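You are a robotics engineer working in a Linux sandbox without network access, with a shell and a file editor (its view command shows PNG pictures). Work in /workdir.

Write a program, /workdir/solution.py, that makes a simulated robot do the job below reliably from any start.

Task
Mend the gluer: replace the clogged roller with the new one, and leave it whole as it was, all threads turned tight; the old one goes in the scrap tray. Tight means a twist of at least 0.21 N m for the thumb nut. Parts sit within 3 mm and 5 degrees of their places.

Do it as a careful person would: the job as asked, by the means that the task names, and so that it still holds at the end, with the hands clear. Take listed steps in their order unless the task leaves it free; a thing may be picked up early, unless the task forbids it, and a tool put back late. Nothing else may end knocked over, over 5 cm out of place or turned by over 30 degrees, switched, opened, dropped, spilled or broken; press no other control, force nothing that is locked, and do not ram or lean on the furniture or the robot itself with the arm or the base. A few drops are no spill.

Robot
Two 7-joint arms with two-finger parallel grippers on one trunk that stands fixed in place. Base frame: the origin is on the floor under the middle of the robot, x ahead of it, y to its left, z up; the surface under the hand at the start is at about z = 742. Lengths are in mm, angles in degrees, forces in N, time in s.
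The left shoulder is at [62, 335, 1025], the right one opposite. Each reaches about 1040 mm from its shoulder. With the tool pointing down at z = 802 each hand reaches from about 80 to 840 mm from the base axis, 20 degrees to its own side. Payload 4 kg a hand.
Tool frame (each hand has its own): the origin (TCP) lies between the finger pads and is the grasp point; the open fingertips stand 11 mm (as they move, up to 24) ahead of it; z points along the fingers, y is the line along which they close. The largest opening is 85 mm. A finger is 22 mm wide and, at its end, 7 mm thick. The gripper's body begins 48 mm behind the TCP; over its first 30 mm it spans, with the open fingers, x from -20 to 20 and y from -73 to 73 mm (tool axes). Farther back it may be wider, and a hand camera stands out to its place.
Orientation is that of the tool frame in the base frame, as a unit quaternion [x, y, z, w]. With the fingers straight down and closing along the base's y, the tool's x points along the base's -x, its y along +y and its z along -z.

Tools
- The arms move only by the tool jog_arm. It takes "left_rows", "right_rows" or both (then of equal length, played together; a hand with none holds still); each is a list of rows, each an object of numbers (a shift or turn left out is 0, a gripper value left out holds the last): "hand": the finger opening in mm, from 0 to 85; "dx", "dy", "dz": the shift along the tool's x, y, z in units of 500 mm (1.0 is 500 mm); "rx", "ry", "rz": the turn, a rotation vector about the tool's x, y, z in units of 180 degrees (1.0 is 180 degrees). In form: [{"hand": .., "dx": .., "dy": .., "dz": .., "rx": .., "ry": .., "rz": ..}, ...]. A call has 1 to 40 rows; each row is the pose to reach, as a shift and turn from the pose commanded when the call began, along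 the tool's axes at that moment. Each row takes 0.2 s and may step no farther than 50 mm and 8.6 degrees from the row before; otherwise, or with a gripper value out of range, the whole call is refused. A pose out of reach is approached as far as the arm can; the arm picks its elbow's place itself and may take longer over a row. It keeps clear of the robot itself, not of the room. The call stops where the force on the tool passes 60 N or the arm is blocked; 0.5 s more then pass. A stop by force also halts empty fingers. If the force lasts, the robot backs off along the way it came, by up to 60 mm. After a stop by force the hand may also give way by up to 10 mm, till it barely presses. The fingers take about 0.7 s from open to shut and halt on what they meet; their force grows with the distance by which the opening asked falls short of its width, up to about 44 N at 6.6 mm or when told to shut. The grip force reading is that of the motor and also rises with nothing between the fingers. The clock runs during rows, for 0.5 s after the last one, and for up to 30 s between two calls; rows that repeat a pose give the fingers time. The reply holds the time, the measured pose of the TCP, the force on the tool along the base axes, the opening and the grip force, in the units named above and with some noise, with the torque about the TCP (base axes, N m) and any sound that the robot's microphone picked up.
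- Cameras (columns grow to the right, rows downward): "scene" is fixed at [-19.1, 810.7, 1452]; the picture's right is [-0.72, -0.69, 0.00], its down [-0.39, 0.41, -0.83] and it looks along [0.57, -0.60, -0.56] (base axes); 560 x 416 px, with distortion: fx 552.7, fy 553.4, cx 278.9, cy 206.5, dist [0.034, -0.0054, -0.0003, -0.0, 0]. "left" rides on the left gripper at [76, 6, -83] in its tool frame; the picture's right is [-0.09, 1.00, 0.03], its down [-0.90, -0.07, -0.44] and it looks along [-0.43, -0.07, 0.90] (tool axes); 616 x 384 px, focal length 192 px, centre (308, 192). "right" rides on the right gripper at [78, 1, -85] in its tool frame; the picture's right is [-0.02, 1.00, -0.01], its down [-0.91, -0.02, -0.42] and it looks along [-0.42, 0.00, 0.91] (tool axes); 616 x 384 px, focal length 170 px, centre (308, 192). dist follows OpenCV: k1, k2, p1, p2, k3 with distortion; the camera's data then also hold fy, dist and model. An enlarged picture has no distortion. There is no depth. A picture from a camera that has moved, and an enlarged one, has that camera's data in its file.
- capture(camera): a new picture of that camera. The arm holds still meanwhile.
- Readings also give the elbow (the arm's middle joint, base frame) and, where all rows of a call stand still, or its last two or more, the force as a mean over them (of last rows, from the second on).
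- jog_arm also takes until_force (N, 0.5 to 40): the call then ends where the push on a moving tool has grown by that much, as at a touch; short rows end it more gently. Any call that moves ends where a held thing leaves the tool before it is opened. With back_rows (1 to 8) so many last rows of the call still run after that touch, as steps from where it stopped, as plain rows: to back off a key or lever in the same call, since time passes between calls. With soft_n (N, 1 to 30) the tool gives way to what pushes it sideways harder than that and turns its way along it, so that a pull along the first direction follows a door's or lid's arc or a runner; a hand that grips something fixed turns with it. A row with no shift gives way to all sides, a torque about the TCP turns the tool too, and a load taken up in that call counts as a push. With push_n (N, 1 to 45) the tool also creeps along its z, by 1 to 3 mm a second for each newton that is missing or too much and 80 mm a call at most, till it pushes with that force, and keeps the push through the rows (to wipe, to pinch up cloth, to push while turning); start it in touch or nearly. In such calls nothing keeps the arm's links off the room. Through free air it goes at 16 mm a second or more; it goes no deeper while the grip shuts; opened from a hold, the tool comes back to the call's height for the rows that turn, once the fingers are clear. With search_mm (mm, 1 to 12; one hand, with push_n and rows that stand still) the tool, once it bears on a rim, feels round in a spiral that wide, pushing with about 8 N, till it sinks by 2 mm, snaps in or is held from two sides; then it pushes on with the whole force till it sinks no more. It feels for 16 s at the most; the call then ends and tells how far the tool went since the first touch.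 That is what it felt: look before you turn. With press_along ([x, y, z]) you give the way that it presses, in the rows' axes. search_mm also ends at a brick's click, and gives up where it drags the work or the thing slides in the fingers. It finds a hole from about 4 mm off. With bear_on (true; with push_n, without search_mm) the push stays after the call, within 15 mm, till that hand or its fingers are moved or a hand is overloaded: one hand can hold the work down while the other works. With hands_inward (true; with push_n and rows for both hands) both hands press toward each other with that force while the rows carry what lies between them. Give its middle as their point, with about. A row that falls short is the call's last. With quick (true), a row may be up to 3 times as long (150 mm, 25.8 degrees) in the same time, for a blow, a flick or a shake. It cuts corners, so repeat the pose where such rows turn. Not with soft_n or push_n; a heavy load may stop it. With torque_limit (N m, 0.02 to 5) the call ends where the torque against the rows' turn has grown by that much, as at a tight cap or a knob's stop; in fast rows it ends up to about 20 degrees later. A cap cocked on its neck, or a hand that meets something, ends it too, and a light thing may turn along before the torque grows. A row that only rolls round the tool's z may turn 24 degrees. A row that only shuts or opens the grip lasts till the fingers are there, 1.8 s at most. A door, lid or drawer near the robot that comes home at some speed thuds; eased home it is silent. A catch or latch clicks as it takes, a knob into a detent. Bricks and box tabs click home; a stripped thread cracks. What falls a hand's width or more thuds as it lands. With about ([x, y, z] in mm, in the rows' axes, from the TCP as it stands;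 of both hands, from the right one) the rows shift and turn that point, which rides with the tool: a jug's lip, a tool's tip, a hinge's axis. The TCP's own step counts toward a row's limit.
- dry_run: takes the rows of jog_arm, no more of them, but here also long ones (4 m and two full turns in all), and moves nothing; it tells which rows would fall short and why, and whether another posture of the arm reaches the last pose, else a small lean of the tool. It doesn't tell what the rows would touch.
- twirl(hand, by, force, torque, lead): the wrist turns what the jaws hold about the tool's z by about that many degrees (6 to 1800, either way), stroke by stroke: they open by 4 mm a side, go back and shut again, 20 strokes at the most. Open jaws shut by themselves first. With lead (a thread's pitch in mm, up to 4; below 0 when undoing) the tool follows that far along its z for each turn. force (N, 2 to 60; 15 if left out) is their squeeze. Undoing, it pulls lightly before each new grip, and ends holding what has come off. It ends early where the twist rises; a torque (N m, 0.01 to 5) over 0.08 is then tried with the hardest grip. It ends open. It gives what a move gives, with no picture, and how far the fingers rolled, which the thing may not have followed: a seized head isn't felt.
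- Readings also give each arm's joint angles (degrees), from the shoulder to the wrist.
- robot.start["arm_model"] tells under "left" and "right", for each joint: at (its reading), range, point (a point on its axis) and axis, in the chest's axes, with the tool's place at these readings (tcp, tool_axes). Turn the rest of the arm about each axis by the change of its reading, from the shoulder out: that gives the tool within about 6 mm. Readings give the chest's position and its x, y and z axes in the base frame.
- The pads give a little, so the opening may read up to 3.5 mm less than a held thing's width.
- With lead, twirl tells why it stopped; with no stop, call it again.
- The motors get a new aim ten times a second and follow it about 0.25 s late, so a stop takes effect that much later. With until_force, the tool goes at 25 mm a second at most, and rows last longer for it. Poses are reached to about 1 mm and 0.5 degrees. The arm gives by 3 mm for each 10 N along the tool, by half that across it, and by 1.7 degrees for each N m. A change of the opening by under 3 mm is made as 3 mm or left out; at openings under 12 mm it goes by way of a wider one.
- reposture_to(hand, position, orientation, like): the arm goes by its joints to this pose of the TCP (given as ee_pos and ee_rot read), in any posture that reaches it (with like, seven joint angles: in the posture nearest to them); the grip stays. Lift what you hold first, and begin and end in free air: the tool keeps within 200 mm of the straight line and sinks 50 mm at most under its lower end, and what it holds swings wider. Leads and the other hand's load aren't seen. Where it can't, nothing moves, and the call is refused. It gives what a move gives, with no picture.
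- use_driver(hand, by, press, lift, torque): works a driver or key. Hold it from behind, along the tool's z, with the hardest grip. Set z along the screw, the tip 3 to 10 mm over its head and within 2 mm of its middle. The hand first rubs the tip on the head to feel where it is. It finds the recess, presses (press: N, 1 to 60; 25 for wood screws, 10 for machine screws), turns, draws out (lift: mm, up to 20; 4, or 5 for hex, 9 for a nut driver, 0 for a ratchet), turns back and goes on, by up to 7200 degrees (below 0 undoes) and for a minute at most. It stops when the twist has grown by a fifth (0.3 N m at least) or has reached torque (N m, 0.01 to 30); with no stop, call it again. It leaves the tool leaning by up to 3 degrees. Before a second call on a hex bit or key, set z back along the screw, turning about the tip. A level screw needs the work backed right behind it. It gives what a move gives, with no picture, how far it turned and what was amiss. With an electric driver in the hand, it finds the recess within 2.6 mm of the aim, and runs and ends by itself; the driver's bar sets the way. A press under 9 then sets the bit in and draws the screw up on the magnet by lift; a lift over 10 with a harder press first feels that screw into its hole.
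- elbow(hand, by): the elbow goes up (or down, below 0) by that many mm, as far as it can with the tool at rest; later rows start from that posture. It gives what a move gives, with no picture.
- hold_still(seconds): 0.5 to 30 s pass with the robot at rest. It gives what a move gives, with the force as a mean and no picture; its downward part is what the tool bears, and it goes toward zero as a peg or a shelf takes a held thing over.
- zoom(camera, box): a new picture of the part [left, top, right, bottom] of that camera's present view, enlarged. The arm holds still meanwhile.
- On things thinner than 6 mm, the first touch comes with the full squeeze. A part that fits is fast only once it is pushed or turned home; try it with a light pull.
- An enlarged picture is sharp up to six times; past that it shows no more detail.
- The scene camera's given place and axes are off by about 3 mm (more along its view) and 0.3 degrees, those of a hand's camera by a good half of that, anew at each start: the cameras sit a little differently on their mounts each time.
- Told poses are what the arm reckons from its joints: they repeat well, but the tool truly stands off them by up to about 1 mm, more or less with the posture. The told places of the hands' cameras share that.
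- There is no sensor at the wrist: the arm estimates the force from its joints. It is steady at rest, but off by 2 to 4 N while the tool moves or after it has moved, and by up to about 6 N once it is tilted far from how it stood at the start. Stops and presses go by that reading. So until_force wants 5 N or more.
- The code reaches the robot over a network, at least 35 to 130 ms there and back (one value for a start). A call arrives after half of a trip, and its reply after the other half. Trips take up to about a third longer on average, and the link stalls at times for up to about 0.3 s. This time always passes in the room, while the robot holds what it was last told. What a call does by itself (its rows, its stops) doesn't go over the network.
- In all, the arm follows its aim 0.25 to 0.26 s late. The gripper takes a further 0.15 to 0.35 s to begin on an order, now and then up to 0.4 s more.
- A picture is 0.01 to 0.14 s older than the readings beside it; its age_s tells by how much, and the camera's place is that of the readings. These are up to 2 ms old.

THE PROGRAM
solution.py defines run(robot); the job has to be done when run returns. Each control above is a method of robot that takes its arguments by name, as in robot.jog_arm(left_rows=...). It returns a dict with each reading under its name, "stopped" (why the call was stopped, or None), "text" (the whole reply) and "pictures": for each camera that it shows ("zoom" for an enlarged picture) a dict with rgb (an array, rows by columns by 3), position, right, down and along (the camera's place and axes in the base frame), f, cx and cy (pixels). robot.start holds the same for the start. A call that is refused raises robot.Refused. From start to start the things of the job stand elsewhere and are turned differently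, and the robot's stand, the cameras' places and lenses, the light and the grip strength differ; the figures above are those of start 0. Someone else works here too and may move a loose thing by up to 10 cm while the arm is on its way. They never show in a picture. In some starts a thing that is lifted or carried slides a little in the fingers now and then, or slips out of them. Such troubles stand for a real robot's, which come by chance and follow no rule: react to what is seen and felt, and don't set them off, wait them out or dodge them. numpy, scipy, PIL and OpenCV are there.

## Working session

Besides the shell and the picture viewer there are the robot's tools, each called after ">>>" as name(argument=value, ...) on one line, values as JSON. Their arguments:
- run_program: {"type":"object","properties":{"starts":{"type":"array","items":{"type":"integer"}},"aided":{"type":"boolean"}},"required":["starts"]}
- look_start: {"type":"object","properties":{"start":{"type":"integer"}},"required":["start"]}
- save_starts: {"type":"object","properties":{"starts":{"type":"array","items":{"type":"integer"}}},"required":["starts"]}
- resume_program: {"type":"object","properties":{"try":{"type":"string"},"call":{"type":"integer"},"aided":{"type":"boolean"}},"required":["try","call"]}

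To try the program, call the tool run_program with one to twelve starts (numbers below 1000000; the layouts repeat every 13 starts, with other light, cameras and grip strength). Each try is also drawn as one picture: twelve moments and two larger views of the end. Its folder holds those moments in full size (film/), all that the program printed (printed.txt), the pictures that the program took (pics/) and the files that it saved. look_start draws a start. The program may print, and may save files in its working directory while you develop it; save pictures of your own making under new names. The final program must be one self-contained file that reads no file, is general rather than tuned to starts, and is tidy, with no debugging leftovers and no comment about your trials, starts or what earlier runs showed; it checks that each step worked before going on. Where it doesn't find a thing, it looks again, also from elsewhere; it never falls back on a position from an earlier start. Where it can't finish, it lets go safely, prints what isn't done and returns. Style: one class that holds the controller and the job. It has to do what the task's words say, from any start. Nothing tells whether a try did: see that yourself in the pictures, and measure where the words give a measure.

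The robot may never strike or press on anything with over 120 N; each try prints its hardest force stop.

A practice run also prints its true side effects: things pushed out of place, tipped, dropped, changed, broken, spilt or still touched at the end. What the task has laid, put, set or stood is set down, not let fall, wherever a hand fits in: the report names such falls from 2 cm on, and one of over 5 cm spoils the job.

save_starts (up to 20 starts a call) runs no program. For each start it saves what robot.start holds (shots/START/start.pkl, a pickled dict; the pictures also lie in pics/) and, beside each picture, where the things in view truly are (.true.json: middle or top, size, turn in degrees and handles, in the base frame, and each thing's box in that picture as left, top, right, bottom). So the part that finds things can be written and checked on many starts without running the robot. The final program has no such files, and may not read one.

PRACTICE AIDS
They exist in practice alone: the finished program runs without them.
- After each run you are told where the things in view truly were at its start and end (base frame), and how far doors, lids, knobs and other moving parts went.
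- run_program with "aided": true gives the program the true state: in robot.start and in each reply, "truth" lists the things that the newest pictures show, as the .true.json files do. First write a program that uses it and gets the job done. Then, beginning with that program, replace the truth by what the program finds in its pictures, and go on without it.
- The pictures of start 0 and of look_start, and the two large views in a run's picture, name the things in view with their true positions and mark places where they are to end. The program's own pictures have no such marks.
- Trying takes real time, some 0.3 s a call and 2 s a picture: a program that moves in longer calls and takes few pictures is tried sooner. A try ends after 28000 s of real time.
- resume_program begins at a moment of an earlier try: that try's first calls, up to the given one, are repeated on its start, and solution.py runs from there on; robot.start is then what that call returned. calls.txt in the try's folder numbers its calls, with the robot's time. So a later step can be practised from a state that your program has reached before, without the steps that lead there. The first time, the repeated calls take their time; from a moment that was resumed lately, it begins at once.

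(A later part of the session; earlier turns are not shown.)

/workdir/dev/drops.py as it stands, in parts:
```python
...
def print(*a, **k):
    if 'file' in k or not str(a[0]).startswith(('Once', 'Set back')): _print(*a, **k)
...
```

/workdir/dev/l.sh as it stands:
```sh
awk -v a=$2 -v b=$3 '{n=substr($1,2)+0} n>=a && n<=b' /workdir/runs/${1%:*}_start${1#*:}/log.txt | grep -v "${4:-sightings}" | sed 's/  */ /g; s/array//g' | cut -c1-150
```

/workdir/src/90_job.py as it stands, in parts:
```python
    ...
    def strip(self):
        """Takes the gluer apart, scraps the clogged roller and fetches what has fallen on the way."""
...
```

>>> run_program(starts=[100,101,102,103,104,105,106,107,108,109,110,111])

```text
start 100: the program ran to its end; ended at 1170 s after 639 calls; force stops 0; side effects: none; picture: runs/039_start100/film.png
truly, at the start (base frame, mm): new roller middle [675.0, 596.0, 755.0], turned 24.0 degrees; pressure roller middle [596.0, 359.0, 834.0], turned -84.0 degrees; spacer block middle [606.0, 261.0, 809.0], turned -84.0 degrees; spacer block middle [585.0, 456.0, 809.0], turned 96.0 degrees; bridge bar middle [596.0, 359.0, 862.0], turned -84.0 degrees; thumb nut middle [656.0, 278.0, 865.0], turned 119.0 degrees; thumb nut middle [536.0, 439.0, 866.0], turned 0.0 degrees; clogged roller middle [596.0, 359.0, 785.0], turned -84.0 degrees; scrap tray top [725.0, 98.0, 735.0], turned -74.0 degrees; roller cradle middle [558.0, 627.0, 738.0], turned -56.0 degrees
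truly, at the end (base frame, mm): new roller middle [596.0, 358.0, 785.0], turned -84.0 degrees; pressure roller middle [596.0, 358.0, 834.0], turned -84.0 degrees; spacer block middle [607.0, 260.0, 809.0], turned -84.0 degrees; spacer block middle [586.0, 457.0, 809.0], turned 96.0 degrees; bridge bar middle [597.0, 358.0, 862.0], turned -84.0 degrees; thumb nut middle [656.0, 278.0, 865.0], turned -166.0 degrees; thumb nut middle [536.0, 439.0, 865.0], turned -117.0 degrees; clogged roller middle [726.0, 98.0, 759.0], turned -74.0 degrees; scrap tray top [725.0, 98.0, 735.0], turned -74.0 degrees; right punched insole middle [554.0, -551.0, 747.0], turned -82.0 degrees; roller cradle middle [558.0, 627.0, 738.0], turned -56.0 degrees; insole rest middle [560.0, -550.0, 738.0], turned 6.0 degrees; left punched insole middle [582.0, -759.0, 747.0], turned -86.0 degrees; insole rest middle [577.0, -760.0, 738.0], turned 6.0 degrees; left pegged last middle [750.0, -585.0, 771.0], turned 3.0 degrees
The gluer is mended.

start 101: the program ran to its end; ended at 1185 s after 634 calls; force stops 0; side effects: none; picture: runs/039_start101/film.png
truly, at the start (base frame, mm): new roller middle [479.0, 192.0, 759.0], turned 179.0 degrees; pressure roller middle [491.0, 38.0, 828.0], turned -92.0 degrees; spacer block middle [487.0, -48.0, 807.0], turned -92.0 degrees; spacer block middle [495.0, 124.0, 807.0], turned 87.0 degrees; bridge bar middle [492.0, 38.0, 854.0], turned -92.0 degrees; thumb nut middle [533.0, -40.0, 857.0], turned 169.0 degrees; thumb nut middle [450.0, 115.0, 856.0], turned -9.0 degrees; clogged roller middle [491.0, 38.0, 786.0], turned -92.0 degrees; scrap tray top [566.0, -232.0, 742.0], turned -84.0 degrees; scrap tray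 middle [566.0, -232.0, 757.0], turned -84.0 degrees; roller cradle middle [552.0, 333.0, 744.0], turned -79.0 degrees
truly, at the end (base frame, mm): new roller middle [491.0, 38.0, 786.0], turned -92.0 degrees; pressure roller middle [491.0, 39.0, 828.0], turned -92.0 degrees; spacer block middle [488.0, -49.0, 807.0], turned -92.0 degrees; spacer block middle [495.0, 124.0, 807.0], turned 88.0 degrees; bridge bar middle [493.0, 38.0, 853.0], turned -92.0 degrees; thumb nut middle [533.0, -40.0, 855.0], turned -84.0 degrees; thumb nut middle [450.0, 115.0, 855.0], turned -76.0 degrees; clogged roller middle [566.0, -232.0, 763.0], turned -84.0 degrees; scrap tray top [566.0, -232.0, 742.0], turned -84.0 degrees; right pegged last middle [502.0, -824.0, 778.0], turned 1.0 degrees; right punched insole middle [310.0, -856.0, 754.0], turned -90.0 degrees; left pegged last middle [498.0, -918.0, 778.0], turned -5.0 degrees; insole rest middle [315.0, -856.0, 745.0], turned -2.0 degrees
Once more: the new roller slipped out of the fingers.
The gluer is mended.

start 102: the program ran to its end; ended at 1062 s after 583 calls; force stops 0; side effects: none; picture: runs/039_start102/film.png
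truly, at the start (base frame, mm): new roller middle [403.0, 372.0, 767.0], turned -32.0 degrees; pressure roller middle [547.0, 393.0, 842.0], turned -52.0 degrees; spacer block middle [606.0, 319.0, 819.0], turned -52.0 degrees; spacer block middle [489.0, 467.0, 819.0], turned 128.0 degrees; bridge bar middle [548.0, 393.0, 870.0], turned -52.0 degrees; thumb nut middle [638.0, 359.0, 873.0], turned -23.0 degrees; thumb nut middle [458.0, 428.0, 873.0], turned -6.0 degrees; clogged roller middle [548.0, 393.0, 795.0], turned -52.0 degrees; scrap tray top [800.0, 254.0, 747.0], turned -52.0 degrees; roller cradle middle [357.0, 682.0, 750.0], turned -4.0 degrees
truly, at the end (base frame, mm): new roller middle [548.0, 393.0, 795.0], turned -52.0 degrees; pressure roller middle [548.0, 392.0, 842.0], turned -52.0 degrees; spacer block middle [607.0, 319.0, 819.0], turned -52.0 degrees; spacer block middle [489.0, 468.0, 819.0], turned 128.0 degrees; bridge bar middle [549.0, 393.0, 870.0], turned -52.0 degrees; thumb nut middle [638.0, 359.0, 872.0], turned -51.0 degrees; thumb nut middle [458.0, 428.0, 872.0], turned -2.0 degrees; clogged roller middle [800.0, 255.0, 770.0], turned -52.0 degrees; scrap tray top [800.0, 254.0, 747.0], turned -52.0 degrees; roller cradle middle [357.0, 682.0, 750.0], turned -4.0 degrees; leaflet middle [611.0, 869.0, 886.0], turned -53.0 degrees
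The gluer is mended.

start 103: the program ran to its end; ended at 1123 s after 628 calls; force stops 0; side effects: none; picture: runs/039_start103/film.png
truly, at the start (base frame, mm): new roller middle [607.0, 370.0, 776.0], turned 84.0 degrees; pressure roller middle [490.0, 87.0, 838.0], turned -86.0 degrees; spacer block middle [495.0, 2.0, 817.0], turned -86.0 degrees; spacer block middle [484.0, 173.0, 817.0], turned 94.0 degrees; bridge bar middle [490.0, 87.0, 863.0], turned -86.0 degrees; thumb nut middle [539.0, 15.0, 866.0], turned -34.0 degrees; thumb nut middle [441.0, 160.0, 866.0], turned 79.0 degrees; clogged roller middle [490.0, 87.0, 796.0], turned -86.0 degrees; scrap tray top [594.0, -195.0, 753.0], turned -100.0 degrees; scrap tray middle [594.0, -195.0, 768.0], turned -100.0 degrees; roller cradle middle [563.0, 342.0, 755.0], turned -100.0 degrees
truly, at the end (base frame, mm): new roller middle [490.0, 87.0, 796.0], turned 94.0 degrees; pressure roller middle [490.0, 87.0, 838.0], turned -86.0 degrees; spacer block middle [495.0, 2.0, 817.0], turned -86.0 degrees; spacer block middle [485.0, 173.0, 817.0], turned 94.0 degrees; bridge bar middle [491.0, 88.0, 863.0], turned -86.0 degrees; thumb nut middle [539.0, 15.0, 865.0], turned 25.0 degrees; thumb nut middle [441.0, 160.0, 865.0], turned 48.0 degrees; clogged roller middle [595.0, -194.0, 774.0], turned 79.0 degrees; right pegged last middle [591.0, -768.0, 788.0], turned 7.0 degrees; right punched insole middle [403.0, -820.0, 764.0], turned -84.0 degrees; insole rest middle [409.0, -819.0, 755.0], turned 4.0 degrees; left pegged last middle [597.0, -863.0, 788.0], turned 1.0 degrees
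The gluer is mended.

start 104: the program ran to its end; ended at 1072 s after 597 calls; force stops 0; side effects: none; picture: runs/039_start104/film.png
truly, at the start (base frame, mm): new roller middle [411.0, 304.0, 763.0], turned -180.0 degrees; pressure roller middle [450.0, 155.0, 833.0], turned -90.0 degrees; spacer block middle [451.0, 68.0, 811.0], turned -90.0 degrees; spacer block middle [450.0, 242.0, 811.0], turned 90.0 degrees; bridge bar middle [451.0, 155.0, 858.0], turned -90.0 degrees; thumb nut middle [496.0, 78.0, 860.0], turned -90.0 degrees; thumb nut middle [405.0, 231.0, 861.0], turned -1.0 degrees; clogged roller middle [451.0, 155.0, 789.0], turned -90.0 degrees; scrap tray top [522.0, -133.0, 746.0], turned -101.0 degrees; scrap tray middle [522.0, -133.0, 761.0], turned -101.0 degrees; roller cradle middle [498.0, 482.0, 748.0], turned -101.0 degrees; leaflet middle [739.0, 380.0, 866.0], turned -91.0 degrees
truly, at the end (base frame, mm): new roller middle [451.0, 155.0, 789.0], turned 90.0 degrees; pressure roller middle [451.0, 154.0, 833.0], turned -90.0 degrees; spacer block middle [452.0, 67.0, 811.0], turned -90.0 degrees; spacer block middle [451.0, 243.0, 811.0], turned 90.0 degrees; bridge bar middle [451.0, 155.0, 858.0], turned -90.0 degrees; thumb nut middle [496.0, 78.0, 860.0], turned -90.0 degrees; thumb nut middle [405.0, 231.0, 860.0], turned -81.0 degrees; clogged roller middle [522.0, -133.0, 767.0], turned 78.0 degrees; scrap tray top [522.0, -133.0, 746.0], turned -101.0 degrees; right pegged last middle [501.0, -705.0, 782.0], turned 3.0 degrees; left pegged last middle [502.0, -800.0, 782.0], turned -3.0 degrees; roller cradle middle [498.0, 482.0, 748.0], turned -101.0 degrees; right punched insole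 middle [311.0, -746.0, 758.0], turned -88.0 degrees; insole rest middle [316.0, -746.0, 749.0], turned 0.0 degrees
The gluer is mended.

start 105: the program ran to its end; ended at 2440 s after 1209 calls; force stops 0; side effects: none; picture: runs/039_start105/film.png
truly, at the start (base frame, mm): new roller middle [427.0, 155.0, 767.0], turned -86.0 degrees; pressure roller middle [601.0, 96.0, 837.0], turned -89.0 degrees; spacer block middle [603.0, 8.0, 816.0], turned -89.0 degrees; spacer block middle [600.0, 184.0, 816.0], turned 91.0 degrees; bridge bar middle [602.0, 96.0, 863.0], turned -89.0 degrees; thumb nut middle [649.0, 20.0, 865.0], turned -89.0 degrees; thumb nut middle [555.0, 172.0, 866.0], turned -146.0 degrees; clogged roller middle [602.0, 96.0, 794.0], turned -89.0 degrees; scrap tray top [717.0, -172.0, 750.0], turned -99.0 degrees; roller cradle middle [598.0, 421.0, 752.0], turned -63.0 degrees
truly, at the end (base frame, mm): new roller middle [468.0, 158.0, 767.0], turned -89.0 degrees; pressure roller middle [475.0, 305.0, 767.0], turned -44.0 degrees; spacer block middle [92.0, -189.0, 58.0], turned -155.0 degrees; spacer block middle [463.0, 36.0, 759.0], turned -134.0 degrees; bridge bar middle [484.0, -182.0, 762.0], turned -89.0 degrees; thumb nut middle [592.0, -84.0, 756.0], turned 27.0 degrees; thumb nut middle [601.0, 266.0, 756.0], turned -48.0 degrees; clogged roller middle [717.0, -172.0, 771.0], turned 81.0 degrees; scrap tray top [717.0, -172.0, 750.0], turned -99.0 degrees; right punched insole middle [476.0, -807.0, 761.0], turned -87.0 degrees; insole rest middle [482.0, -806.0, 752.0], turned 1.0 degrees; right pegged last middle [666.0, -763.0, 781.0], turned 4.0 degrees; roller cradle middle [598.0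, 421.0, 752.0], turned -63.0 degrees
Once more: the right spacer slipped out of the fingers.
Set back: the right spacer is not to be seen.
Once more: the left spacer slipped out of the fingers.
Set back: the right spacer is not to be seen.
Set back: the right spacer is not to be seen.
Set back: the right spacer is not to be seen.
Not finished. Still to be put in place: the new roller, the left spacer, the right spacer, the pressure roller, the bridge, the left nut, the right nut.

start 106: the program ran to its end; ended at 1256 s after 688 calls; force stops 0; side effects: none; picture: runs/039_start106/film.png
truly, at the start (base frame, mm): new roller middle [572.0, 193.0, 760.0], turned 68.0 degrees; pressure roller middle [527.0, -99.0, 827.0], turned -91.0 degrees; spacer block middle [525.0, -191.0, 804.0], turned -91.0 degrees; spacer block middle [528.0, -8.0, 804.0], turned 89.0 degrees; bridge bar middle [527.0, -99.0, 854.0], turned -91.0 degrees; thumb nut middle [574.0, -181.0, 856.0], turned 33.0 degrees; thumb nut middle [481.0, -18.0, 856.0], turned 98.0 degrees; clogged roller middle [527.0, -99.0, 782.0], turned -91.0 degrees; scrap tray top [633.0, -402.0, 736.0], turned -72.0 degrees; roller cradle middle [572.0, 193.0, 738.0], turned -112.0 degrees; scrap tray middle [633.0, -402.0, 751.0], turned -72.0 degrees
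truly, at the end (base frame, mm): new roller middle [527.0, -100.0, 782.0], turned -91.0 degrees; pressure roller middle [527.0, -99.0, 827.0], turned -91.0 degrees; spacer block middle [526.0, -192.0, 804.0], turned -91.0 degrees; spacer block middle [528.0, -7.0, 804.0], turned 89.0 degrees; bridge bar middle [527.0, -100.0, 854.0], turned -91.0 degrees; thumb nut middle [574.0, -181.0, 856.0], turned -156.0 degrees; thumb nut middle [481.0, -18.0, 856.0], turned -12.0 degrees; clogged roller middle [633.0, -402.0, 758.0], turned -72.0 degrees; scrap tray top [633.0, -402.0, 736.0], turned -72.0 degrees
Once more: the right spacer sits 2.6 mm off its place.
Once more: the right spacer sits 2.8 mm off its place.
Once more: the fingers did not close on the bridge.
The gluer is mended.

start 107: the program ran to its end; ended at 1096 s after 596 calls; force stops 0; side effects: none; picture: runs/039_start107/film.png
truly, at the start (base frame, mm): new roller middle [389.0, 318.0, 763.0], turned -98.0 degrees; pressure roller middle [502.0, 114.0, 832.0], turned -96.0 degrees; spacer block middle [494.0, 28.0, 810.0], turned -96.0 degrees; spacer block middle [511.0, 200.0, 810.0], turned 84.0 degrees; bridge bar middle [503.0, 114.0, 857.0], turned -96.0 degrees; thumb nut middle [540.0, 34.0, 859.0], turned 33.0 degrees; thumb nut middle [465.0, 194.0, 859.0], turned -96.0 degrees; clogged roller middle [502.0, 114.0, 789.0], turned -96.0 degrees; scrap tray top [543.0, -184.0, 745.0], turned -111.0 degrees; scrap tray middle [543.0, -184.0, 759.0], turned -111.0 degrees; roller cradle middle [562.0, 424.0, 748.0], turned 42.0 degrees
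truly, at the end (base frame, mm): new roller middle [503.0, 113.0, 789.0], turned 84.0 degrees; pressure roller middle [502.0, 113.0, 832.0], turned -95.0 degrees; spacer block middle [494.0, 27.0, 810.0], turned -96.0 degrees; spacer block middle [512.0, 200.0, 810.0], turned 84.0 degrees; bridge bar middle [503.0, 113.0, 857.0], turned -96.0 degrees; thumb nut middle [540.0, 34.0, 859.0], turned -148.0 degrees; thumb nut middle [465.0, 194.0, 859.0], turned 117.0 degrees; clogged roller middle [542.0, -184.0, 766.0], turned 69.0 degrees; scrap tray top [543.0, -184.0, 745.0], turned -111.0 degrees; right pegged last middle [464.0, -747.0, 780.0], turned -3.0 degrees; left pegged last middle [455.0, -841.0, 780.0], turned -9.0 degrees; right punched insole middle [271.0, -768.0, 757.0], turned -94.0 degrees; insole rest middle [276.0, -768.0, 748.0], turned -6.0 degrees; roller cradle middle [562.0, 424.0, 748.0], turned 42.0 degrees
The gluer is mended.

start 108: the program ran to its end; ended at 1177 s after 638 calls; force stops 0; side effects: none; picture: runs/039_start108/film.png
truly, at the start (base frame, mm): new roller middle [520.0, 293.0, 758.0], turned 47.0 degrees; pressure roller middle [599.0, 36.0, 823.0], turned -88.0 degrees; spacer block middle [602.0, -52.0, 801.0], turned -88.0 degrees; spacer block middle [596.0, 125.0, 801.0], turned 92.0 degrees; bridge bar middle [599.0, 36.0, 848.0], turned -88.0 degrees; thumb nut middle [648.0, -40.0, 850.0], turned -88.0 degrees; thumb nut middle [550.0, 112.0, 850.0], turned -88.0 degrees; clogged roller middle [599.0, 36.0, 779.0], turned -88.0 degrees; scrap tray top [694.0, -273.0, 735.0], turned -92.0 degrees; roller cradle middle [520.0, 293.0, 736.0], turned -133.0 degrees
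truly, at the end (base frame, mm): new roller middle [599.0, 36.0, 779.0], turned -88.0 degrees; pressure roller middle [599.0, 35.0, 823.0], turned -88.0 degrees; spacer block middle [603.0, -53.0, 801.0], turned -88.0 degrees; spacer block middle [596.0, 125.0, 801.0], turned 92.0 degrees; bridge bar middle [600.0, 37.0, 848.0], turned -88.0 degrees; thumb nut middle [648.0, -40.0, 850.0], turned 171.0 degrees; thumb nut middle [550.0, 112.0, 850.0], turned -136.0 degrees; clogged roller middle [694.0, -272.0, 756.0], turned 88.0 degrees; scrap tray top [694.0, -273.0, 735.0], turned -92.0 degrees; right punched insole middle [492.0, -869.0, 745.0], turned -86.0 degrees; insole rest middle [497.0, -868.0, 737.0], turned 2.0 degrees; right pegged last middle [681.0, -821.0, 770.0], turned 5.0 degrees
The gluer is mended.

start 109: the program ran to its end; ended at 1129 s after 631 calls; force stops 0; side effects: none; picture: runs/039_start109/film.png
truly, at the start (base frame, mm): new roller middle [522.0, 583.0, 773.0], turned -117.0 degrees; pressure roller middle [501.0, 214.0, 847.0], turned -89.0 degrees; spacer block middle [503.0, 118.0, 823.0], turned -89.0 degrees; spacer block middle [499.0, 310.0, 823.0], turned 91.0 degrees; bridge bar middle [502.0, 214.0, 875.0], turned -89.0 degrees; thumb nut middle [554.0, 131.0, 878.0], turned -29.0 degrees; thumb nut middle [450.0, 298.0, 877.0], turned -89.0 degrees; clogged roller middle [501.0, 214.0, 799.0], turned -89.0 degrees; scrap tray top [616.0, -89.0, 750.0], turned -80.0 degrees; roller cradle middle [490.0, 460.0, 753.0], turned -126.0 degrees; scrap tray middle [616.0, -89.0, 763.0], turned -80.0 degrees; leaflet middle [793.0, 470.0, 884.0], turned -74.0 degrees
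truly, at the end (base frame, mm): new roller middle [502.0, 214.0, 799.0], turned 91.0 degrees; pressure roller middle [501.0, 215.0, 847.0], turned -89.0 degrees; spacer block middle [503.0, 118.0, 823.0], turned -89.0 degrees; spacer block middle [499.0, 311.0, 823.0], turned 91.0 degrees; bridge bar middle [502.0, 214.0, 875.0], turned -89.0 degrees; thumb nut middle [554.0, 131.0, 877.0], turned -81.0 degrees; thumb nut middle [450.0, 298.0, 877.0], turned 89.0 degrees; clogged roller middle [616.0, -88.0, 773.0], turned -80.0 degrees; scrap tray top [616.0, -89.0, 750.0], turned -80.0 degrees; right pegged last middle [572.0, -644.0, 784.0], turned 4.0 degrees; right punched insole middle [383.0, -689.0, 761.0], turned -87.0 degrees; left pegged last middle [575.0, -739.0, 784.0], turned -2.0 degrees; insole rest middle [388.0, -688.0, 753.0], turned 1.0 degrees; roller cradle middle [490.0, 460.0, 753.0], turned -126.0 degrees; left punched insole middle [393.0, -899.0, 761.0], turned -91.0 degrees; insole rest middle [388.0, -898.0, 753.0], turned 1.0 degrees
Once more: the pressure roller slipped out of the fingers.
The gluer is mended.

start 110: the program ran to its end; ended at 1386 s after 716 calls; force stops 0; side effects: none; picture: runs/039_start110/film.png
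truly, at the start (base frame, mm): new roller middle [749.0, 264.0, 777.0], turned -119.0 degrees; pressure roller middle [651.0, -22.0, 843.0], turned -86.0 degrees; spacer block middle [657.0, -112.0, 821.0], turned -86.0 degrees; spacer block middle [645.0, 68.0, 821.0], turned 94.0 degrees; bridge bar middle [651.0, -22.0, 870.0], turned -86.0 degrees; thumb nut middle [704.0, -98.0, 872.0], turned -86.0 degrees; thumb nut middle [599.0, 54.0, 872.0], turned 143.0 degrees; clogged roller middle [651.0, -22.0, 798.0], turned -86.0 degrees; scrap tray top [763.0, -290.0, 753.0], turned -84.0 degrees
truly, at the end (base frame, mm): new roller middle [651.0, -22.0, 798.0], turned -86.0 degrees; pressure roller middle [652.0, -21.0, 843.0], turned -86.0 degrees; spacer block middle [657.0, -113.0, 821.0], turned -86.0 degrees; spacer block middle [645.0, 69.0, 821.0], turned 94.0 degrees; bridge bar middle [651.0, -22.0, 870.0], turned -86.0 degrees; thumb nut middle [704.0, -98.0, 872.0], turned 133.0 degrees; thumb nut middle [599.0, 54.0, 872.0], turned -115.0 degrees; clogged roller middle [761.0, -289.0, 775.0], turned -84.0 degrees; scrap tray top [763.0, -290.0, 753.0], turned -84.0 degrees
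Once more: the new roller has slid in the fingers.
Once more: the left spacer has slid in the fingers.
Once more: the pressure roller slipped out of the fingers.
The gluer is mended.

start 111: the program ran to its end; ended at 1179 s after 634 calls; force stops 0; side effects: none; picture: runs/039_start111/film.png
truly, at the start (base frame, mm): new roller middle [558.0, 711.0, 771.0], turned -131.0 degrees; pressure roller middle [509.0, 411.0, 844.0], turned -97.0 degrees; spacer block middle [497.0, 312.0, 820.0], turned -97.0 degrees; spacer block middle [521.0, 510.0, 820.0], turned 83.0 degrees; bridge bar middle [510.0, 411.0, 873.0], turned -97.0 degrees; thumb nut middle [551.0, 317.0, 877.0], turned -159.0 degrees; thumb nut middle [469.0, 504.0, 876.0], turned -97.0 degrees; clogged roller middle [509.0, 411.0, 795.0], turned -97.0 degrees; scrap tray top [583.0, 90.0, 745.0], turned -113.0 degrees; scrap tray middle [583.0, 90.0, 759.0], turned -113.0 degrees
truly, at the end (base frame, mm): new roller middle [510.0, 411.0, 795.0], turned 83.0 degrees; pressure roller middle [509.0, 411.0, 845.0], turned -97.0 degrees; spacer block middle [497.0, 311.0, 820.0], turned -97.0 degrees; spacer block middle [522.0, 510.0, 820.0], turned 83.0 degrees; bridge bar middle [510.0, 410.0, 873.0], turned -97.0 degrees; thumb nut middle [551.0, 317.0, 876.0], turned 163.0 degrees; thumb nut middle [469.0, 504.0, 876.0], turned 169.0 degrees; clogged roller middle [583.0, 90.0, 769.0], turned 67.0 degrees; scrap tray top [583.0, 90.0, 745.0], turned -113.0 degrees; left pegged last middle [447.0, -544.0, 781.0], turned -10.0 degrees; right pegged last middle [459.0, -450.0, 781.0], turned -4.0 degrees; leaflet middle [716.0, -602.0, 878.0], turned -97.0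 degrees; roller cradle middle [583.0, 738.0, 747.0], turned -131.0 degrees; left punched insole middle [245.0, -676.0, 756.0], turned -99.0 degrees; insole rest middle [240.0, -675.0, 747.0], turned -7.0 degrees; right punched insole middle [265.0, -467.0, 756.0], turned -95.0 degrees
The gluer is mended.
```

```bash
cd /workdir && cat src/*.py | cmp - solution.py && cmp solution.py runs/039_start105/solution.py && cp solution.py good_039.py && echo same; grep -v jog_arm runs/039_start105/calls.txt | awk '{printf "%s@%d%s ", $1,$2,substr($4,1,1)}' | cut -c1-1800; echo; ls runs/039_start105/film
```

```text
same
5@13z 6@13c 9@16z 10@16c 14@22z 15@22c 18@26z 19@26c 29@57z 32@60z 36@67z 39@69z 42@75z 45@77z 48@86z 51@89z 52@98z 55@101z 58@110z 133@275z 134@275c 145@296z 203@415z 204@416c 215@433z 226@450z 227@451c 238@466z 248@482z 249@482c 260@500z 270@515z 271@516c 282@533z 293@550z 294@550c 306@575z 317@596z 325@607z 329@614z 332@616z 336@626z 347@642z 359@660z 366@673z 378@690z 390@707z 395@716z 406@733z 409@735z 412@751z 415@753z 418@761z 421@763z 424@772z 427@775z 430@789z 433@791z 436@797z 439@799z 442@809z 445@811z 448@825z 451@827z 454@835z 457@837z 460@845z 463@847z 466@862z 469@864z 472@873z 475@875z 479@893z 482@895z 485@909z 488@911z 492@926z 495@928z 498@941z 501@944z 504@950z 507@953z 511@964z 514@966z 517@977z 520@979z 523@986z 526@988z 531@1006z 534@1008z 537@1020z 540@1022z 543@1033z 546@1035z 549@1042z 552@1044z 555@1051z 558@1053z 561@1063z 564@1066z 567@1072z 570@1075z 574@1085z 577@1087z 581@1103z 584@1105z 588@1119z 602@1139z 605@1141z 608@1155z 611@1157z 615@1173z 626@1189z 627@1189c 638@1208z 649@1226z 650@1226c 660@1239z 663@1242z 666@1256z 669@1258z 672@1265z 675@1267z 678@1275z 681@1277z 684@1290z 687@1292z 690@1299z 693@1301z 696@1310z 699@1313z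 702@1328z 705@1331z 708@1346z 711@1348z 714@1356z 717@1358z 720@1372z 723@1374z 726@1381z 729@1384z 733@1397z 736@1399z 739@1413z 742@1415z 746@1432z 749@1434z 752@1447z 755@1449z 758@1456z 761@1458z 765@1470z 768@1472z 771@1485z 774@1487z 777@1494z 780@1497z 784@1513z 787@1515z 790@1527z 793@1529z 796@1539z 799@1542z 802@1549z 805@1551z 808@1560z 811@1562z 814@1573z 817@1575z 821@1587z 824@1589z 828@1605z 831@1607z 834@1620z 837@1624z 840@1639z 843@1641z 846@1649z 849@1652z 852@1660z 855@1662z 858@1676z 861@1678z 864@1686z 867@1688z 870@1698z 873@1701z 876@1717z 879@1720z 882@1736z 885@1738z 888@1754z 891@175

00_0s.png
01_59s.png
02_136s.png
03_231s.png
04_364s.png
05_566s.png
06_790s.png
07_1063s.png
08_1310s.png
09_1621s.png
10_2008s.png
11_2440s.png
```

View /workdir/runs/039_start105/film.png

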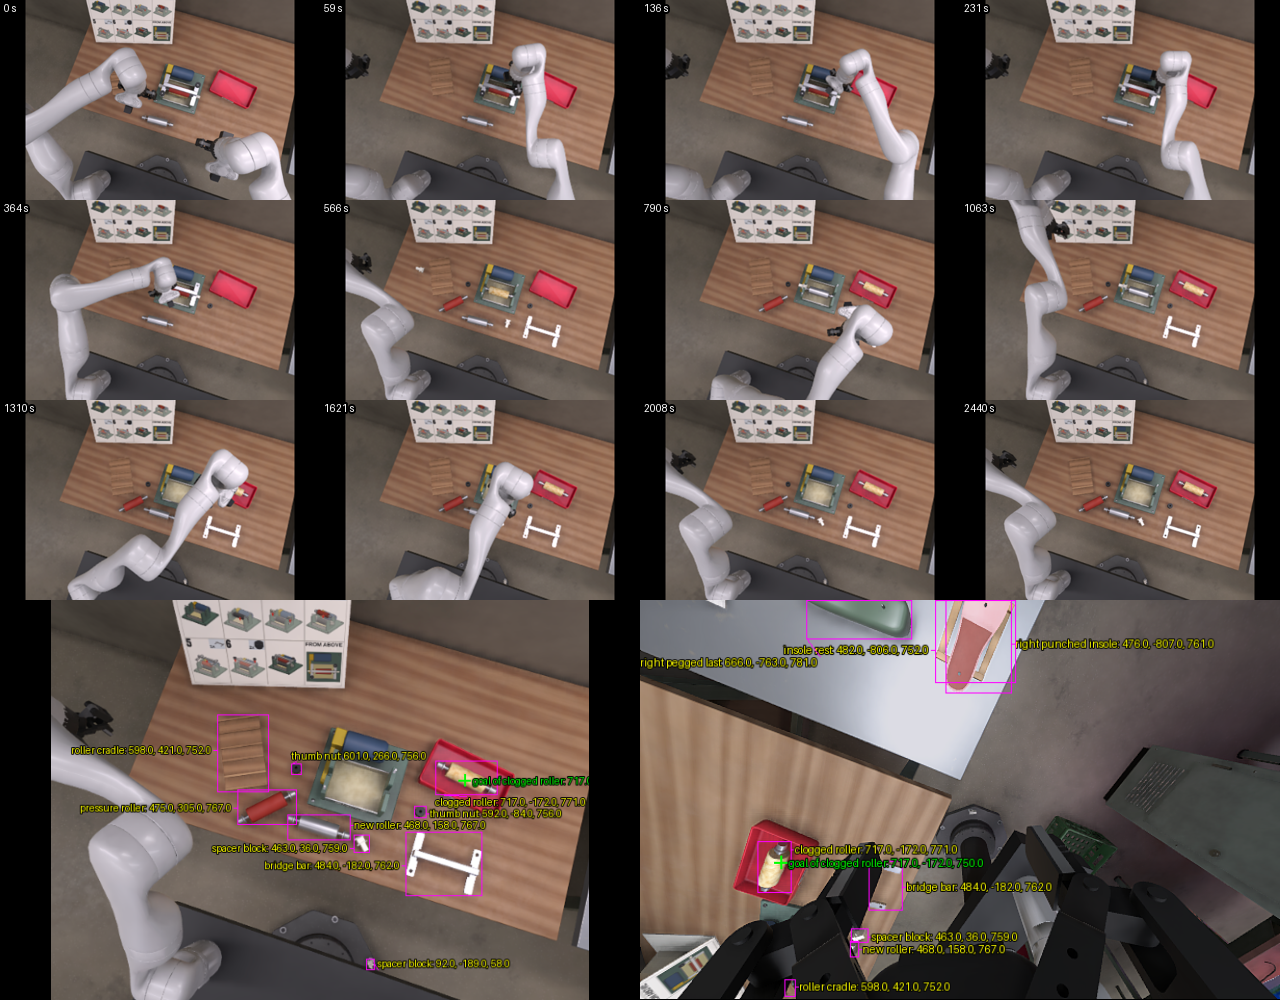

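```bash
cd /workdir && grep -l "free_spots" dev/*.py; cat dev/debug.py | cut -c1-210; for s in 64 65 66 67 68 69 70 71 72 73 74 76; do grep -h "confirm.*spacer\|spacer.*confirm" runs/029_start$s/log.txt | cut -c1-140; done | head -30
```

```text
# ======================= dev hooks =======================
import warnings as _w; _w.simplefilter("ignore")
import time as _time, pickle as _pickle, sys as _sys, traceback as _tb
np.set_printoptions(precision=2, suppress=True, linewidth=220)
_M = GluerMender; _log = open('log.txt', 'w'); _me = [None]; _n = [0]; _calls = [0]
def _say(*a):
    print(f"[{_calls[0]} {_me[0].state['clock']:.0f}]", *a, file=_log, flush=True)
def _p(T): return f"{T[:3,3].round(1)}{Rotation.from_matrix(T[:3,:3]).as_euler('ZYX',degrees=True).round(1)}"
def _draw(v, bodies, name, others=()):
    im = v.rgb[:, :, ::-1].copy()
    for (sh, p), c in zip(bodies, [(255, 0, 255), (0, 255, 255)][-len(bodies):]):
        for u in project(v, outline(sh, p, v, others)[0])[0]:
            cv2.circle(im, tuple(int(x) for x in np.round(u * 16)), 10, c, -1, cv2.LINE_AA, 4)
    cv2.putText(im, name, (4, 376), 0, 0.5, (0, 255, 255), 1)
    return im
def _slim(v): return {k: x for k, x in vars(v).items() if k in ('rgb', 'axes', 'f', 'eye', 'centre', 'size', 'tool')}
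def _keep(who, thing, view, pose, result, note=''):
    m = _me[0]; _n[0] += 1; name = getattr(thing, 'name', 'gluer')
    f = m.tool() if who == 'hold' else level_frame(pose)
    d = np.r_[f[:3, :3].T @ (result - pose)[:3, 3], f[:3, :3].T @ rotation_of(result @ inverse(pose))]
    _say(f'  f{_n[0]} {who} {name} {note} d', d.round(1))
    cv2.imwrite(f'f{_n[0]:03d}.jpg', _draw(view, [(thing.shape, result)], f'{who} {name} {note}', m.bodies(thing)))
    _pickle.dump(dict(view=_slim(view), w=float(m.reading('grip_width')), name=name, pose=pose, result=result, scale=m.gluer.scale, who=who, poses=_poses()), open(f'f{_n[0]:03d}.pkl', 'wb'))
def _poses():
    m = _me[0]
    return {getattr(t, 'name', 'gluer' if t is m.gluer else 'tray'): t.pose for t in [m.gluer, m.tray, *m.parts.values()] if not t.lost}
_fit = fit; _fits = []
def fit(shape, pose, views, *a, **k):
    r = _fit(shape, pose, views, *a, **k); _fits.append((views, pose, r)); return r
_sight = _M.sight
def _s(self, part, *a):
    _fits.clear(); r = _sight(self, part, *a); v, p, q = max(_fits, key=lambda f: f[2][1]); _keep('sight', part, v[0], p, q[0], '%.2f' % q[1]); return r
_M.sight = _s
_gi = _M.gluer_in
def _s(self, *a):
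    _fits.clear(); r = _gi(self, *a); v, p, q = _fits[0]; _keep('seat', self.gluer, v[0], p, q[0], '%.2f' % q[1]); return r
_M.gluer_in = _s
_hold = _M.check_hold
def _s(self):
    _fits.clear(); v = _hold(self); _keep('hold', self.held, v, _fits[0][1], self.held.pose, '%.2f/%.2f slide %.1f' % (_fits[0][2][1], max(f[2][1] for f in _fits), self.held.slide)); return v
_M.check_hold = _s
_sg = _M.sightings
def _s(self, part, point, radius, roll):
    _fits.clear(); t0 = _time.process_time(); r = _sg(self, part, point, radius, roll); views = _fits[0][0]; _n[0] += 1
    _say(f'  s{_n[0]} sightings {part.name} r{radius} {_time.process_time()-t0:.1f}s', *[f'{apply(inverse(self.gluer.pose), s.pose[:3,3]).round().astype(int)}{"F" if s.flat else ""} {s.support:.2f}/{s.merit:.2f
    cv2.imwrite(f's{_n[0]:03d}.jpg', np.hstack([_draw(v, [(part.shape, s.pose) for s in r[:1]], f'{part.name} {r[0].support if r else 0:.2f}', self.bodies()) for v in views]))
    _pickle.dump(dict(views=[_slim(v) for v in views], name=part.name, point=point, radius=radius, scale=self.gluer.scale, poses=_poses(), truth=self.state.get('truth'), grid=self.map.grid), open(f's{_n[0]:03d}
    return r
_M.sightings = _s
_cal = calibrate
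def calibrate(shape, others, pose, scale, views, reach, mount=None, **k):
    r = _cal(shape, others, pose, scale, views, reach, mount, **k)
    _say('  calibrate', _p(r[0]), 'scale %.4f sup %.2f' % (r[1], r[3]), '' if mount is None else f'mount {apply(r[2], _me[0].arm.lens.eye) - _me[0].arm.lens.eye} {rotation_of(r[2])}')
    if mount is not None:
        S = r[0] @ stretch(*[r[1]] * 3)
        cv2.imwrite(f'cal_{_me[0].arm.side}.jpg', np.hstack([_draw(remounted(v, r[2]), [(shape, S)], '', [(o, S @ s) for o, s in others]) for v in views]))
        _pickle.dump(([_slim(v) for v in views], pose, scale), open(f'cal_{_me[0].arm.side}.pkl', 'wb'))
    return r
def _wrap(name, before=None, after=None):
    f = getattr(_M, name)
    def g(self, *a, **k):
        if before: _say(name, before(self, *a, **k))
        try: r = f(self, *a, **k)
        except RuntimeError as e:
            if not hasattr(e, 'said'): e.said = 1; _say('!!', name, e)
            raise
        if after: _say(' ', name, '->', after(self, r, *a, **k))
        return r
    setattr(_M, name, g)
_call = _M.call; _raw = open('raw.txt', 'w')
def _c(self, control, **k):
    r = _call(self, control, **k); _calls[0] += 1
    fr = _sys._getframe(1); names = []
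    while fr and len(names) < 6:
        if fr.f_code.co_name not in ('g', 'jog', 'follow'): names.append(fr.f_code.co_name)
        fr = fr.f_back
    rows = k.get(self.arm.side + '_rows')
    print(_calls[0], '%.1f' % self.state['clock'], self.arm.side[0], control, '<'.join(names[:3]), len(rows) if rows else '', _p(self.told_pose(self.arm.side) @ DOWN), 'F', self.reading('force'), 'M', self.read
    return r
_M.call = _c
def _snap(self):
    d = {k: v for k, v in vars(self).items() if k not in ('robot', 'state')}
    _pickle.dump(d, open(f'snap{_calls[0]}.pkl', 'wb')) if False else None
_wrap('bring', before=lambda s, p, *a: '=== ' + p.name)
_wrap('find', before=lambda s, p, *a: p.name, after=lambda s, r, p, *a: f'{_p(p.pose)} flat {p.flat} seated {p.seated}')
_wrap('choose_grip', after=lambda s, r, p, g: f'{r[0].side} {_p(p.pose @ r[1].pose @ DOWN)} w {r[1].width:.0f} price {r[1].price:.0f} roll {s.roll(r[0], p.pose @ r[1].pose):.0f} strain {s.strain(r[0], p.pose @ 
_wrap('lower', after=lambda s, r, g, *a, **k: f'{r:.2f} miss {(s.held.pose - g)[:2, 3]} F {s.reading("force")} at {_p(inverse(s.gluer.pose) @ g)}')
_wrap('find_tray', after=lambda s, r: f'{_p(s.tray.pose)} {s.tray.shape.corners.max(0)*2}')
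_wrap('feel_height', after=lambda s, r, *a: round(r, 2))
_wrap('comes_off', after=lambda s, r: r)
_wrap('tighten', after=lambda s, r, *a: r)
for _k in ('take', 'park', 'insert', 'scrap', 'survey'): _wrap(_k)
_ch = _M.chart
def _chart(self, view):
    _ch(self, view); cv2.imwrite('bare.png', (self.map.bare * (128 + 127 * self.map.allowed)).T[::-1])
_M.chart = _chart
def run(robot):
    t0 = _time.time(); m = _me[0] = _M(robot)
    try: m.mend()
    except Exception as e: print(e if 'gone' in str(e) else _tb.format_exc()[-900:])
    print('calls', _calls[0], 'clock', m.state['clock'], 'real', round(_time.time() - t0), 'cpu', round(_time.process_time()))
def _dump(self, name):
    d = {k: v for k, v in vars(self).items() if k not in ('robot', 'state', 'overviews')}
    d['overviews'] = [_slim(v) for v in self.overviews]
    _pickle.dump(d, open(name, 'wb'))
    return ''
_wrap('survey', after=lambda s, r: _dump(s, 'survey.pkl'))
def _restore(robot, folder):
    """Rebuilds the controller at a resumed moment from the dumps of an earlier try."""
    m = _me[0] = object.__new__(_M)
    vars(m).update(_pickle.load(open(folder, 'rb')))
    m.robot, m.state = robot, dict(robot.start)
    for i, d in enumerate(m.overviews):
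        v = Record(**d); v.smooth = cv2.GaussianBlur(v.rgb.astype(np.float32), (0, 0), 1.0); v.screens = [(Record(solids=hand_solids(85)), v.tool)]
        m.overviews[i] = read_colours(v, m.map.grid, m.bodies())
    fresh = make_parts(m.gluer.scale)
    for n, p in m.parts.items():
        vars(p).update({k: x for k, x in vars(fresh[n]).items() if k not in ('pose', 'lost', 'flat', 'seated', 'done')})
    for a in m.arms: a.tool = m.told_pose(a.side)
    return m
```

```bash
cd /workdir && grep -v jog_arm runs/039_start106/calls.txt | awk '{printf "%s@%d%s ", $1,$2,substr($4,1,1)}'; echo; ls runs/039_start106/pics | grep png | tr '\n' ' '; echo; cat runs/039_start106/pics/$(ls runs/039_start106/pics | grep zoom.json | tail -1); sh dev/l.sh 029:67 340 420
```

```text
4@22r 9@29z 10@30c 13@32z 14@32c 18@39z 19@39c 22@43z 23@43c 33@75z 36@78z 40@85z 43@89z 46@95z 49@99z 52@108z 55@110z 58@124z 61@127z 64@135z 67@137z 70@151z 123@266z 124@267c 134@283z 184@390z 185@391c 195@405z 205@420z 206@421c 217@437z 229@455z 230@456c 241@473z 252@490z 253@490c 265@510z 278@533z 279@533c 290@551z 300@569z 308@581z 312@586z 315@589z 320@599z 330@616z 342@635z 348@648z 361@670z 372@686z 378@699z 389@718z 401@735z 405@739z 416@755z 428@773z 433@778z 444@794z 456@811z 461@821z 473@840z 483@853z 488@862z 498@878z 501@881z 504@893z 507@895z 511@907z 520@924z 532@940z 536@951z 548@969z 609@1093z 613@1102z 623@1117z 687@1252z 
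000_left.png 000_right.png 000_scene.png 013_zoom.png 014_left.png 017_zoom.png 018_left.png 023_zoom.png 024_left.png 028_zoom.png 029_left.png 043_zoom.png 046_zoom.png 051_zoom.png 055_zoom.png 059_zoom.png 062_zoom.png 066_zoom.png 069_zoom.png 073_zoom.png 076_zoom.png 080_zoom.png 083_zoom.png 087_zoom.png 150_zoom.png 151_right.png 162_zoom.png 218_zoom.png 219_right.png 229_zoom.png 240_zoom.png 241_right.png 253_zoom.png 266_zoom.png 267_right.png 278_zoom.png 290_zoom.png 291_right.png 304_zoom.png 317_zoom.png 318_right.png 330_zoom.png 341_zoom.png 349_zoom.png 353_zoom.png 356_zoom.png 362_zoom.png 372_zoom.png 385_zoom.png 391_zoom.png 405_zoom.png 416_zoom.png 423_zoom.png 434_zoom.png 447_zoom.png 451_zoom.png 462_zoom.png 474_zoom.png 480_zoom.png 491_zoom.png 503_zoom.png 509_zoom.png 521_zoom.png 531_zoom.png 537_zoom.png 547_zoom.png 550_zoom.png 553_zoom.png 556_zoom.png 561_zoom.png 570_zoom.png 582_zoom.png 586_zoom.png 599_zoom.png 662_zoom.png 666_zoom.png 677_zoom.png 743_zoom.png 
{"position": [612.4, -111.2, 1011.1], "right": [0.8052, -0.5899, 0.0609], "down": [-0.5672, -0.7358, 0.3701], "along": [-0.1735, -0.3325, -0.927], "f": 1036.0, "cx": 311.0, "cy": 84.3, "age_s": 0.025}[344 609] lower -> 0.65 miss [-0.12 -0.33] F [-0.3 -2. -1.6] at [ 0.3 0.2 49.9][ 0. 0. -0.]
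[348 612] f22 sight new roller 0.66 d [-0. 0.2 0.2 -0. 0.1 -0. ]
[348 612] bring === left spacer
[348 612] choose_grip -> left [557.1 48.7 761. ][89.1 -0.2 0.2] w 14 price 0 roll 119 strain 6 clash 2
[354 625] f23 sight left spacer 0.82 d [-0.6 -0.8 0.3 0. -0.5 -0.2]
[367 646] f24 hold left spacer 0.76/0.76 slide 0.9 d [ 0.8 -0.1 -0.4 -0.1 0.1 -0.1]
[367 646] f25 seat gluer 0.65 d [ 0.5 0.1 0.2 -0. -0. -0.1]
[373 656] lower -> 0.55 miss [ 0.55 -0.47] F [-0.6 -3.1 -0.5] at [-80.1 0.2 73. ][179.9 0. 0. ]
[377 659] f26 sight left spacer 0.73 d [ 0.4 -0.1 0. 0. 1.6 0.2]
[377 659] bring === right spacer
[377 659] choose_grip -> right [ 481.2 -349.8 761.3][89.2 0.3 -0.2] w 14 price 0 roll 91 strain 22 clash 1
[383 672] f27 sight right spacer 0.83 d [ 0.2 -0.5 0. -0.1 -0.2 0.2]
[395 689] f28 hold right spacer 0.76/0.77 slide 1.1 d [ 0.9 -0.1 -0.7 0. 0.1 -0.4]
[395 689] f29 seat gluer 0.74 d [ 1.3 0.1 0. -0.1 0. 0. ]
[401 700] lower -> -0.37 miss [0.29 0.25] F [ 1.3 0.3 -0.7] at [82. 0.3 72.8][ 0. 0. -0.1]
[405 703] f30 sight right spacer 0.77 d [ 0.6 -0.1 -0.1 0.1 1.9 -0. ]
[405 703] bring === pressure roller
[405 703] choose_grip -> right [388.1 118. 761.7][88.9 0.1 0.2] w 44 price 0 roll 35 strain 1 clash 1
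[410 712] f31 sight pressure roller 0.80 d [-0.6 3.1 0.5 -0. 0. 0.1]
[420 728] f32 hold pressure roller 0.71/0.72 slide 0.3 d [ 0.1 0.1 -0.2 -0. 0.1 0.3]
[420 728] f33 seat gluer 0.75 d [ 1.2 -0.1 0. -0. -0. -0. ]
```

```bash
cd /workdir && cat > /tmp/st.py <<'EOF'
import glob,re,numpy as np,collections
np.set_printoptions(precision=1,suppress=True,linewidth=200)
D=collections.defaultdict(list); P=collections.defaultdict(list)
for f in sorted(glob.glob('/workdir/runs/02[69]_start*/log.txt')):
    seat=None; cur=None
    for l in open(f):
        if 'bring ===' in l: cur=l.split('=== ')[1].strip(); seat=None
        v=lambda: np.array(l.split(' d [')[1].strip(' ]\n').split(),float)[:3]
        if ' seat gluer' in l: seat=v()
        elif ' sight ' in l and seat is not None: D[cur.split()[-1]].append(np.r_[seat,v()]); seat=None
        elif 'lower ->' in l and seat is None and '029' in f:
            P[cur].append(np.array(l.split(' at [')[1].split(']')[0].split(),float)[:2].round().astype(int).tolist())
for k,d in D.items():
    d=np.array(d); loc=np.linalg.norm(d[:,3:],axis=1); glo=np.linalg.norm(d[:,:3]+d[:,3:],axis=1)
    print(k,len(d),'mean',d.mean(0),'sd',d.std(0),'local',np.sort(loc)[-4:],'global',np.sort(glo)[-4:])
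for k,p in P.items():
    if 'clog' not in k: print(k,p)
EOF
python /tmp/st.py
```

```text
roller 50 mean [ 0.1  0.  -0.   0.2  0.   0.2] sd [0.4 0.2 0.2 0.7 0.4 0.3] local [1.8 1.9 2.3 2.6] global [1.9 2.4 2.6 3.2]
spacer 48 mean [ 0.1 -0.   0.1  0.6  0.  -0. ] sd [0.4 0.3 0.2 0.2 0.3 0.2] local [0.8 0.9 0.9 0.9] global [1.4 1.6 1.8 1.9]
bridge 24 mean [-0.   0.  -0.1  0.1  0.5  0.2] sd [0.5 0.2 0.1 0.4 0.5 0.1] local [1.2 1.4 1.5 1.7] global [1.3 1.4 1.4 1.6]
nut 48 mean [0.1 0.1 0.2 0.3 0.1 0.8] sd [0.4 0.4 0.2 0.4 0.3 0.2] local [1.4 1.4 1.4 2.2] global [1.8 1.8 2.3 2.5]
right nut [[175, -12], [180, -44], [185, -1], [165, -2], [180, -27], [185, -27], [190, -17], [185, -24], [200, 3], [180, -3], [200, -32], [190, -4]]
left nut [[-160, -2], [-230, 6], [-170, -1], [-170, -42], [-170, -2], [-120, -142], [190, -82], [-165, -109], [-175, -2], [-40, -138], [-160, 3], [-175, 1]]
bridge [[235, -122], [330, -124], [245, -121], [400, -52], [230, -132], [360, -92], [355, -117], [240, -129], [400, -92], [245, -123], [250, -132], [255, -119]]
pressure roller [[40, -142], [165, -134], [-205, -126], [-215, -142], [40, -142], [20, -147], [-460, -112], [0, -149], [-235, -137], [-460, -118], [-380, -102], [-440, -54]]
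right spacer [[240, -2], [-480, 1], [75, -131], [225, -42], [250, -17], [160, -97], [165, -137], [265, 8], [265, -4], [255, 13], [75, -138], [370, -2], [85, -139]]
left spacer [[-375, -2], [-520, -54], [-435, -1], [-175, 28], [-220, -27], [-160, 28], [-480, 8], [-170, -4], [-395, -122], [-220, 22], [-155, -132], [-185, -89]]
```

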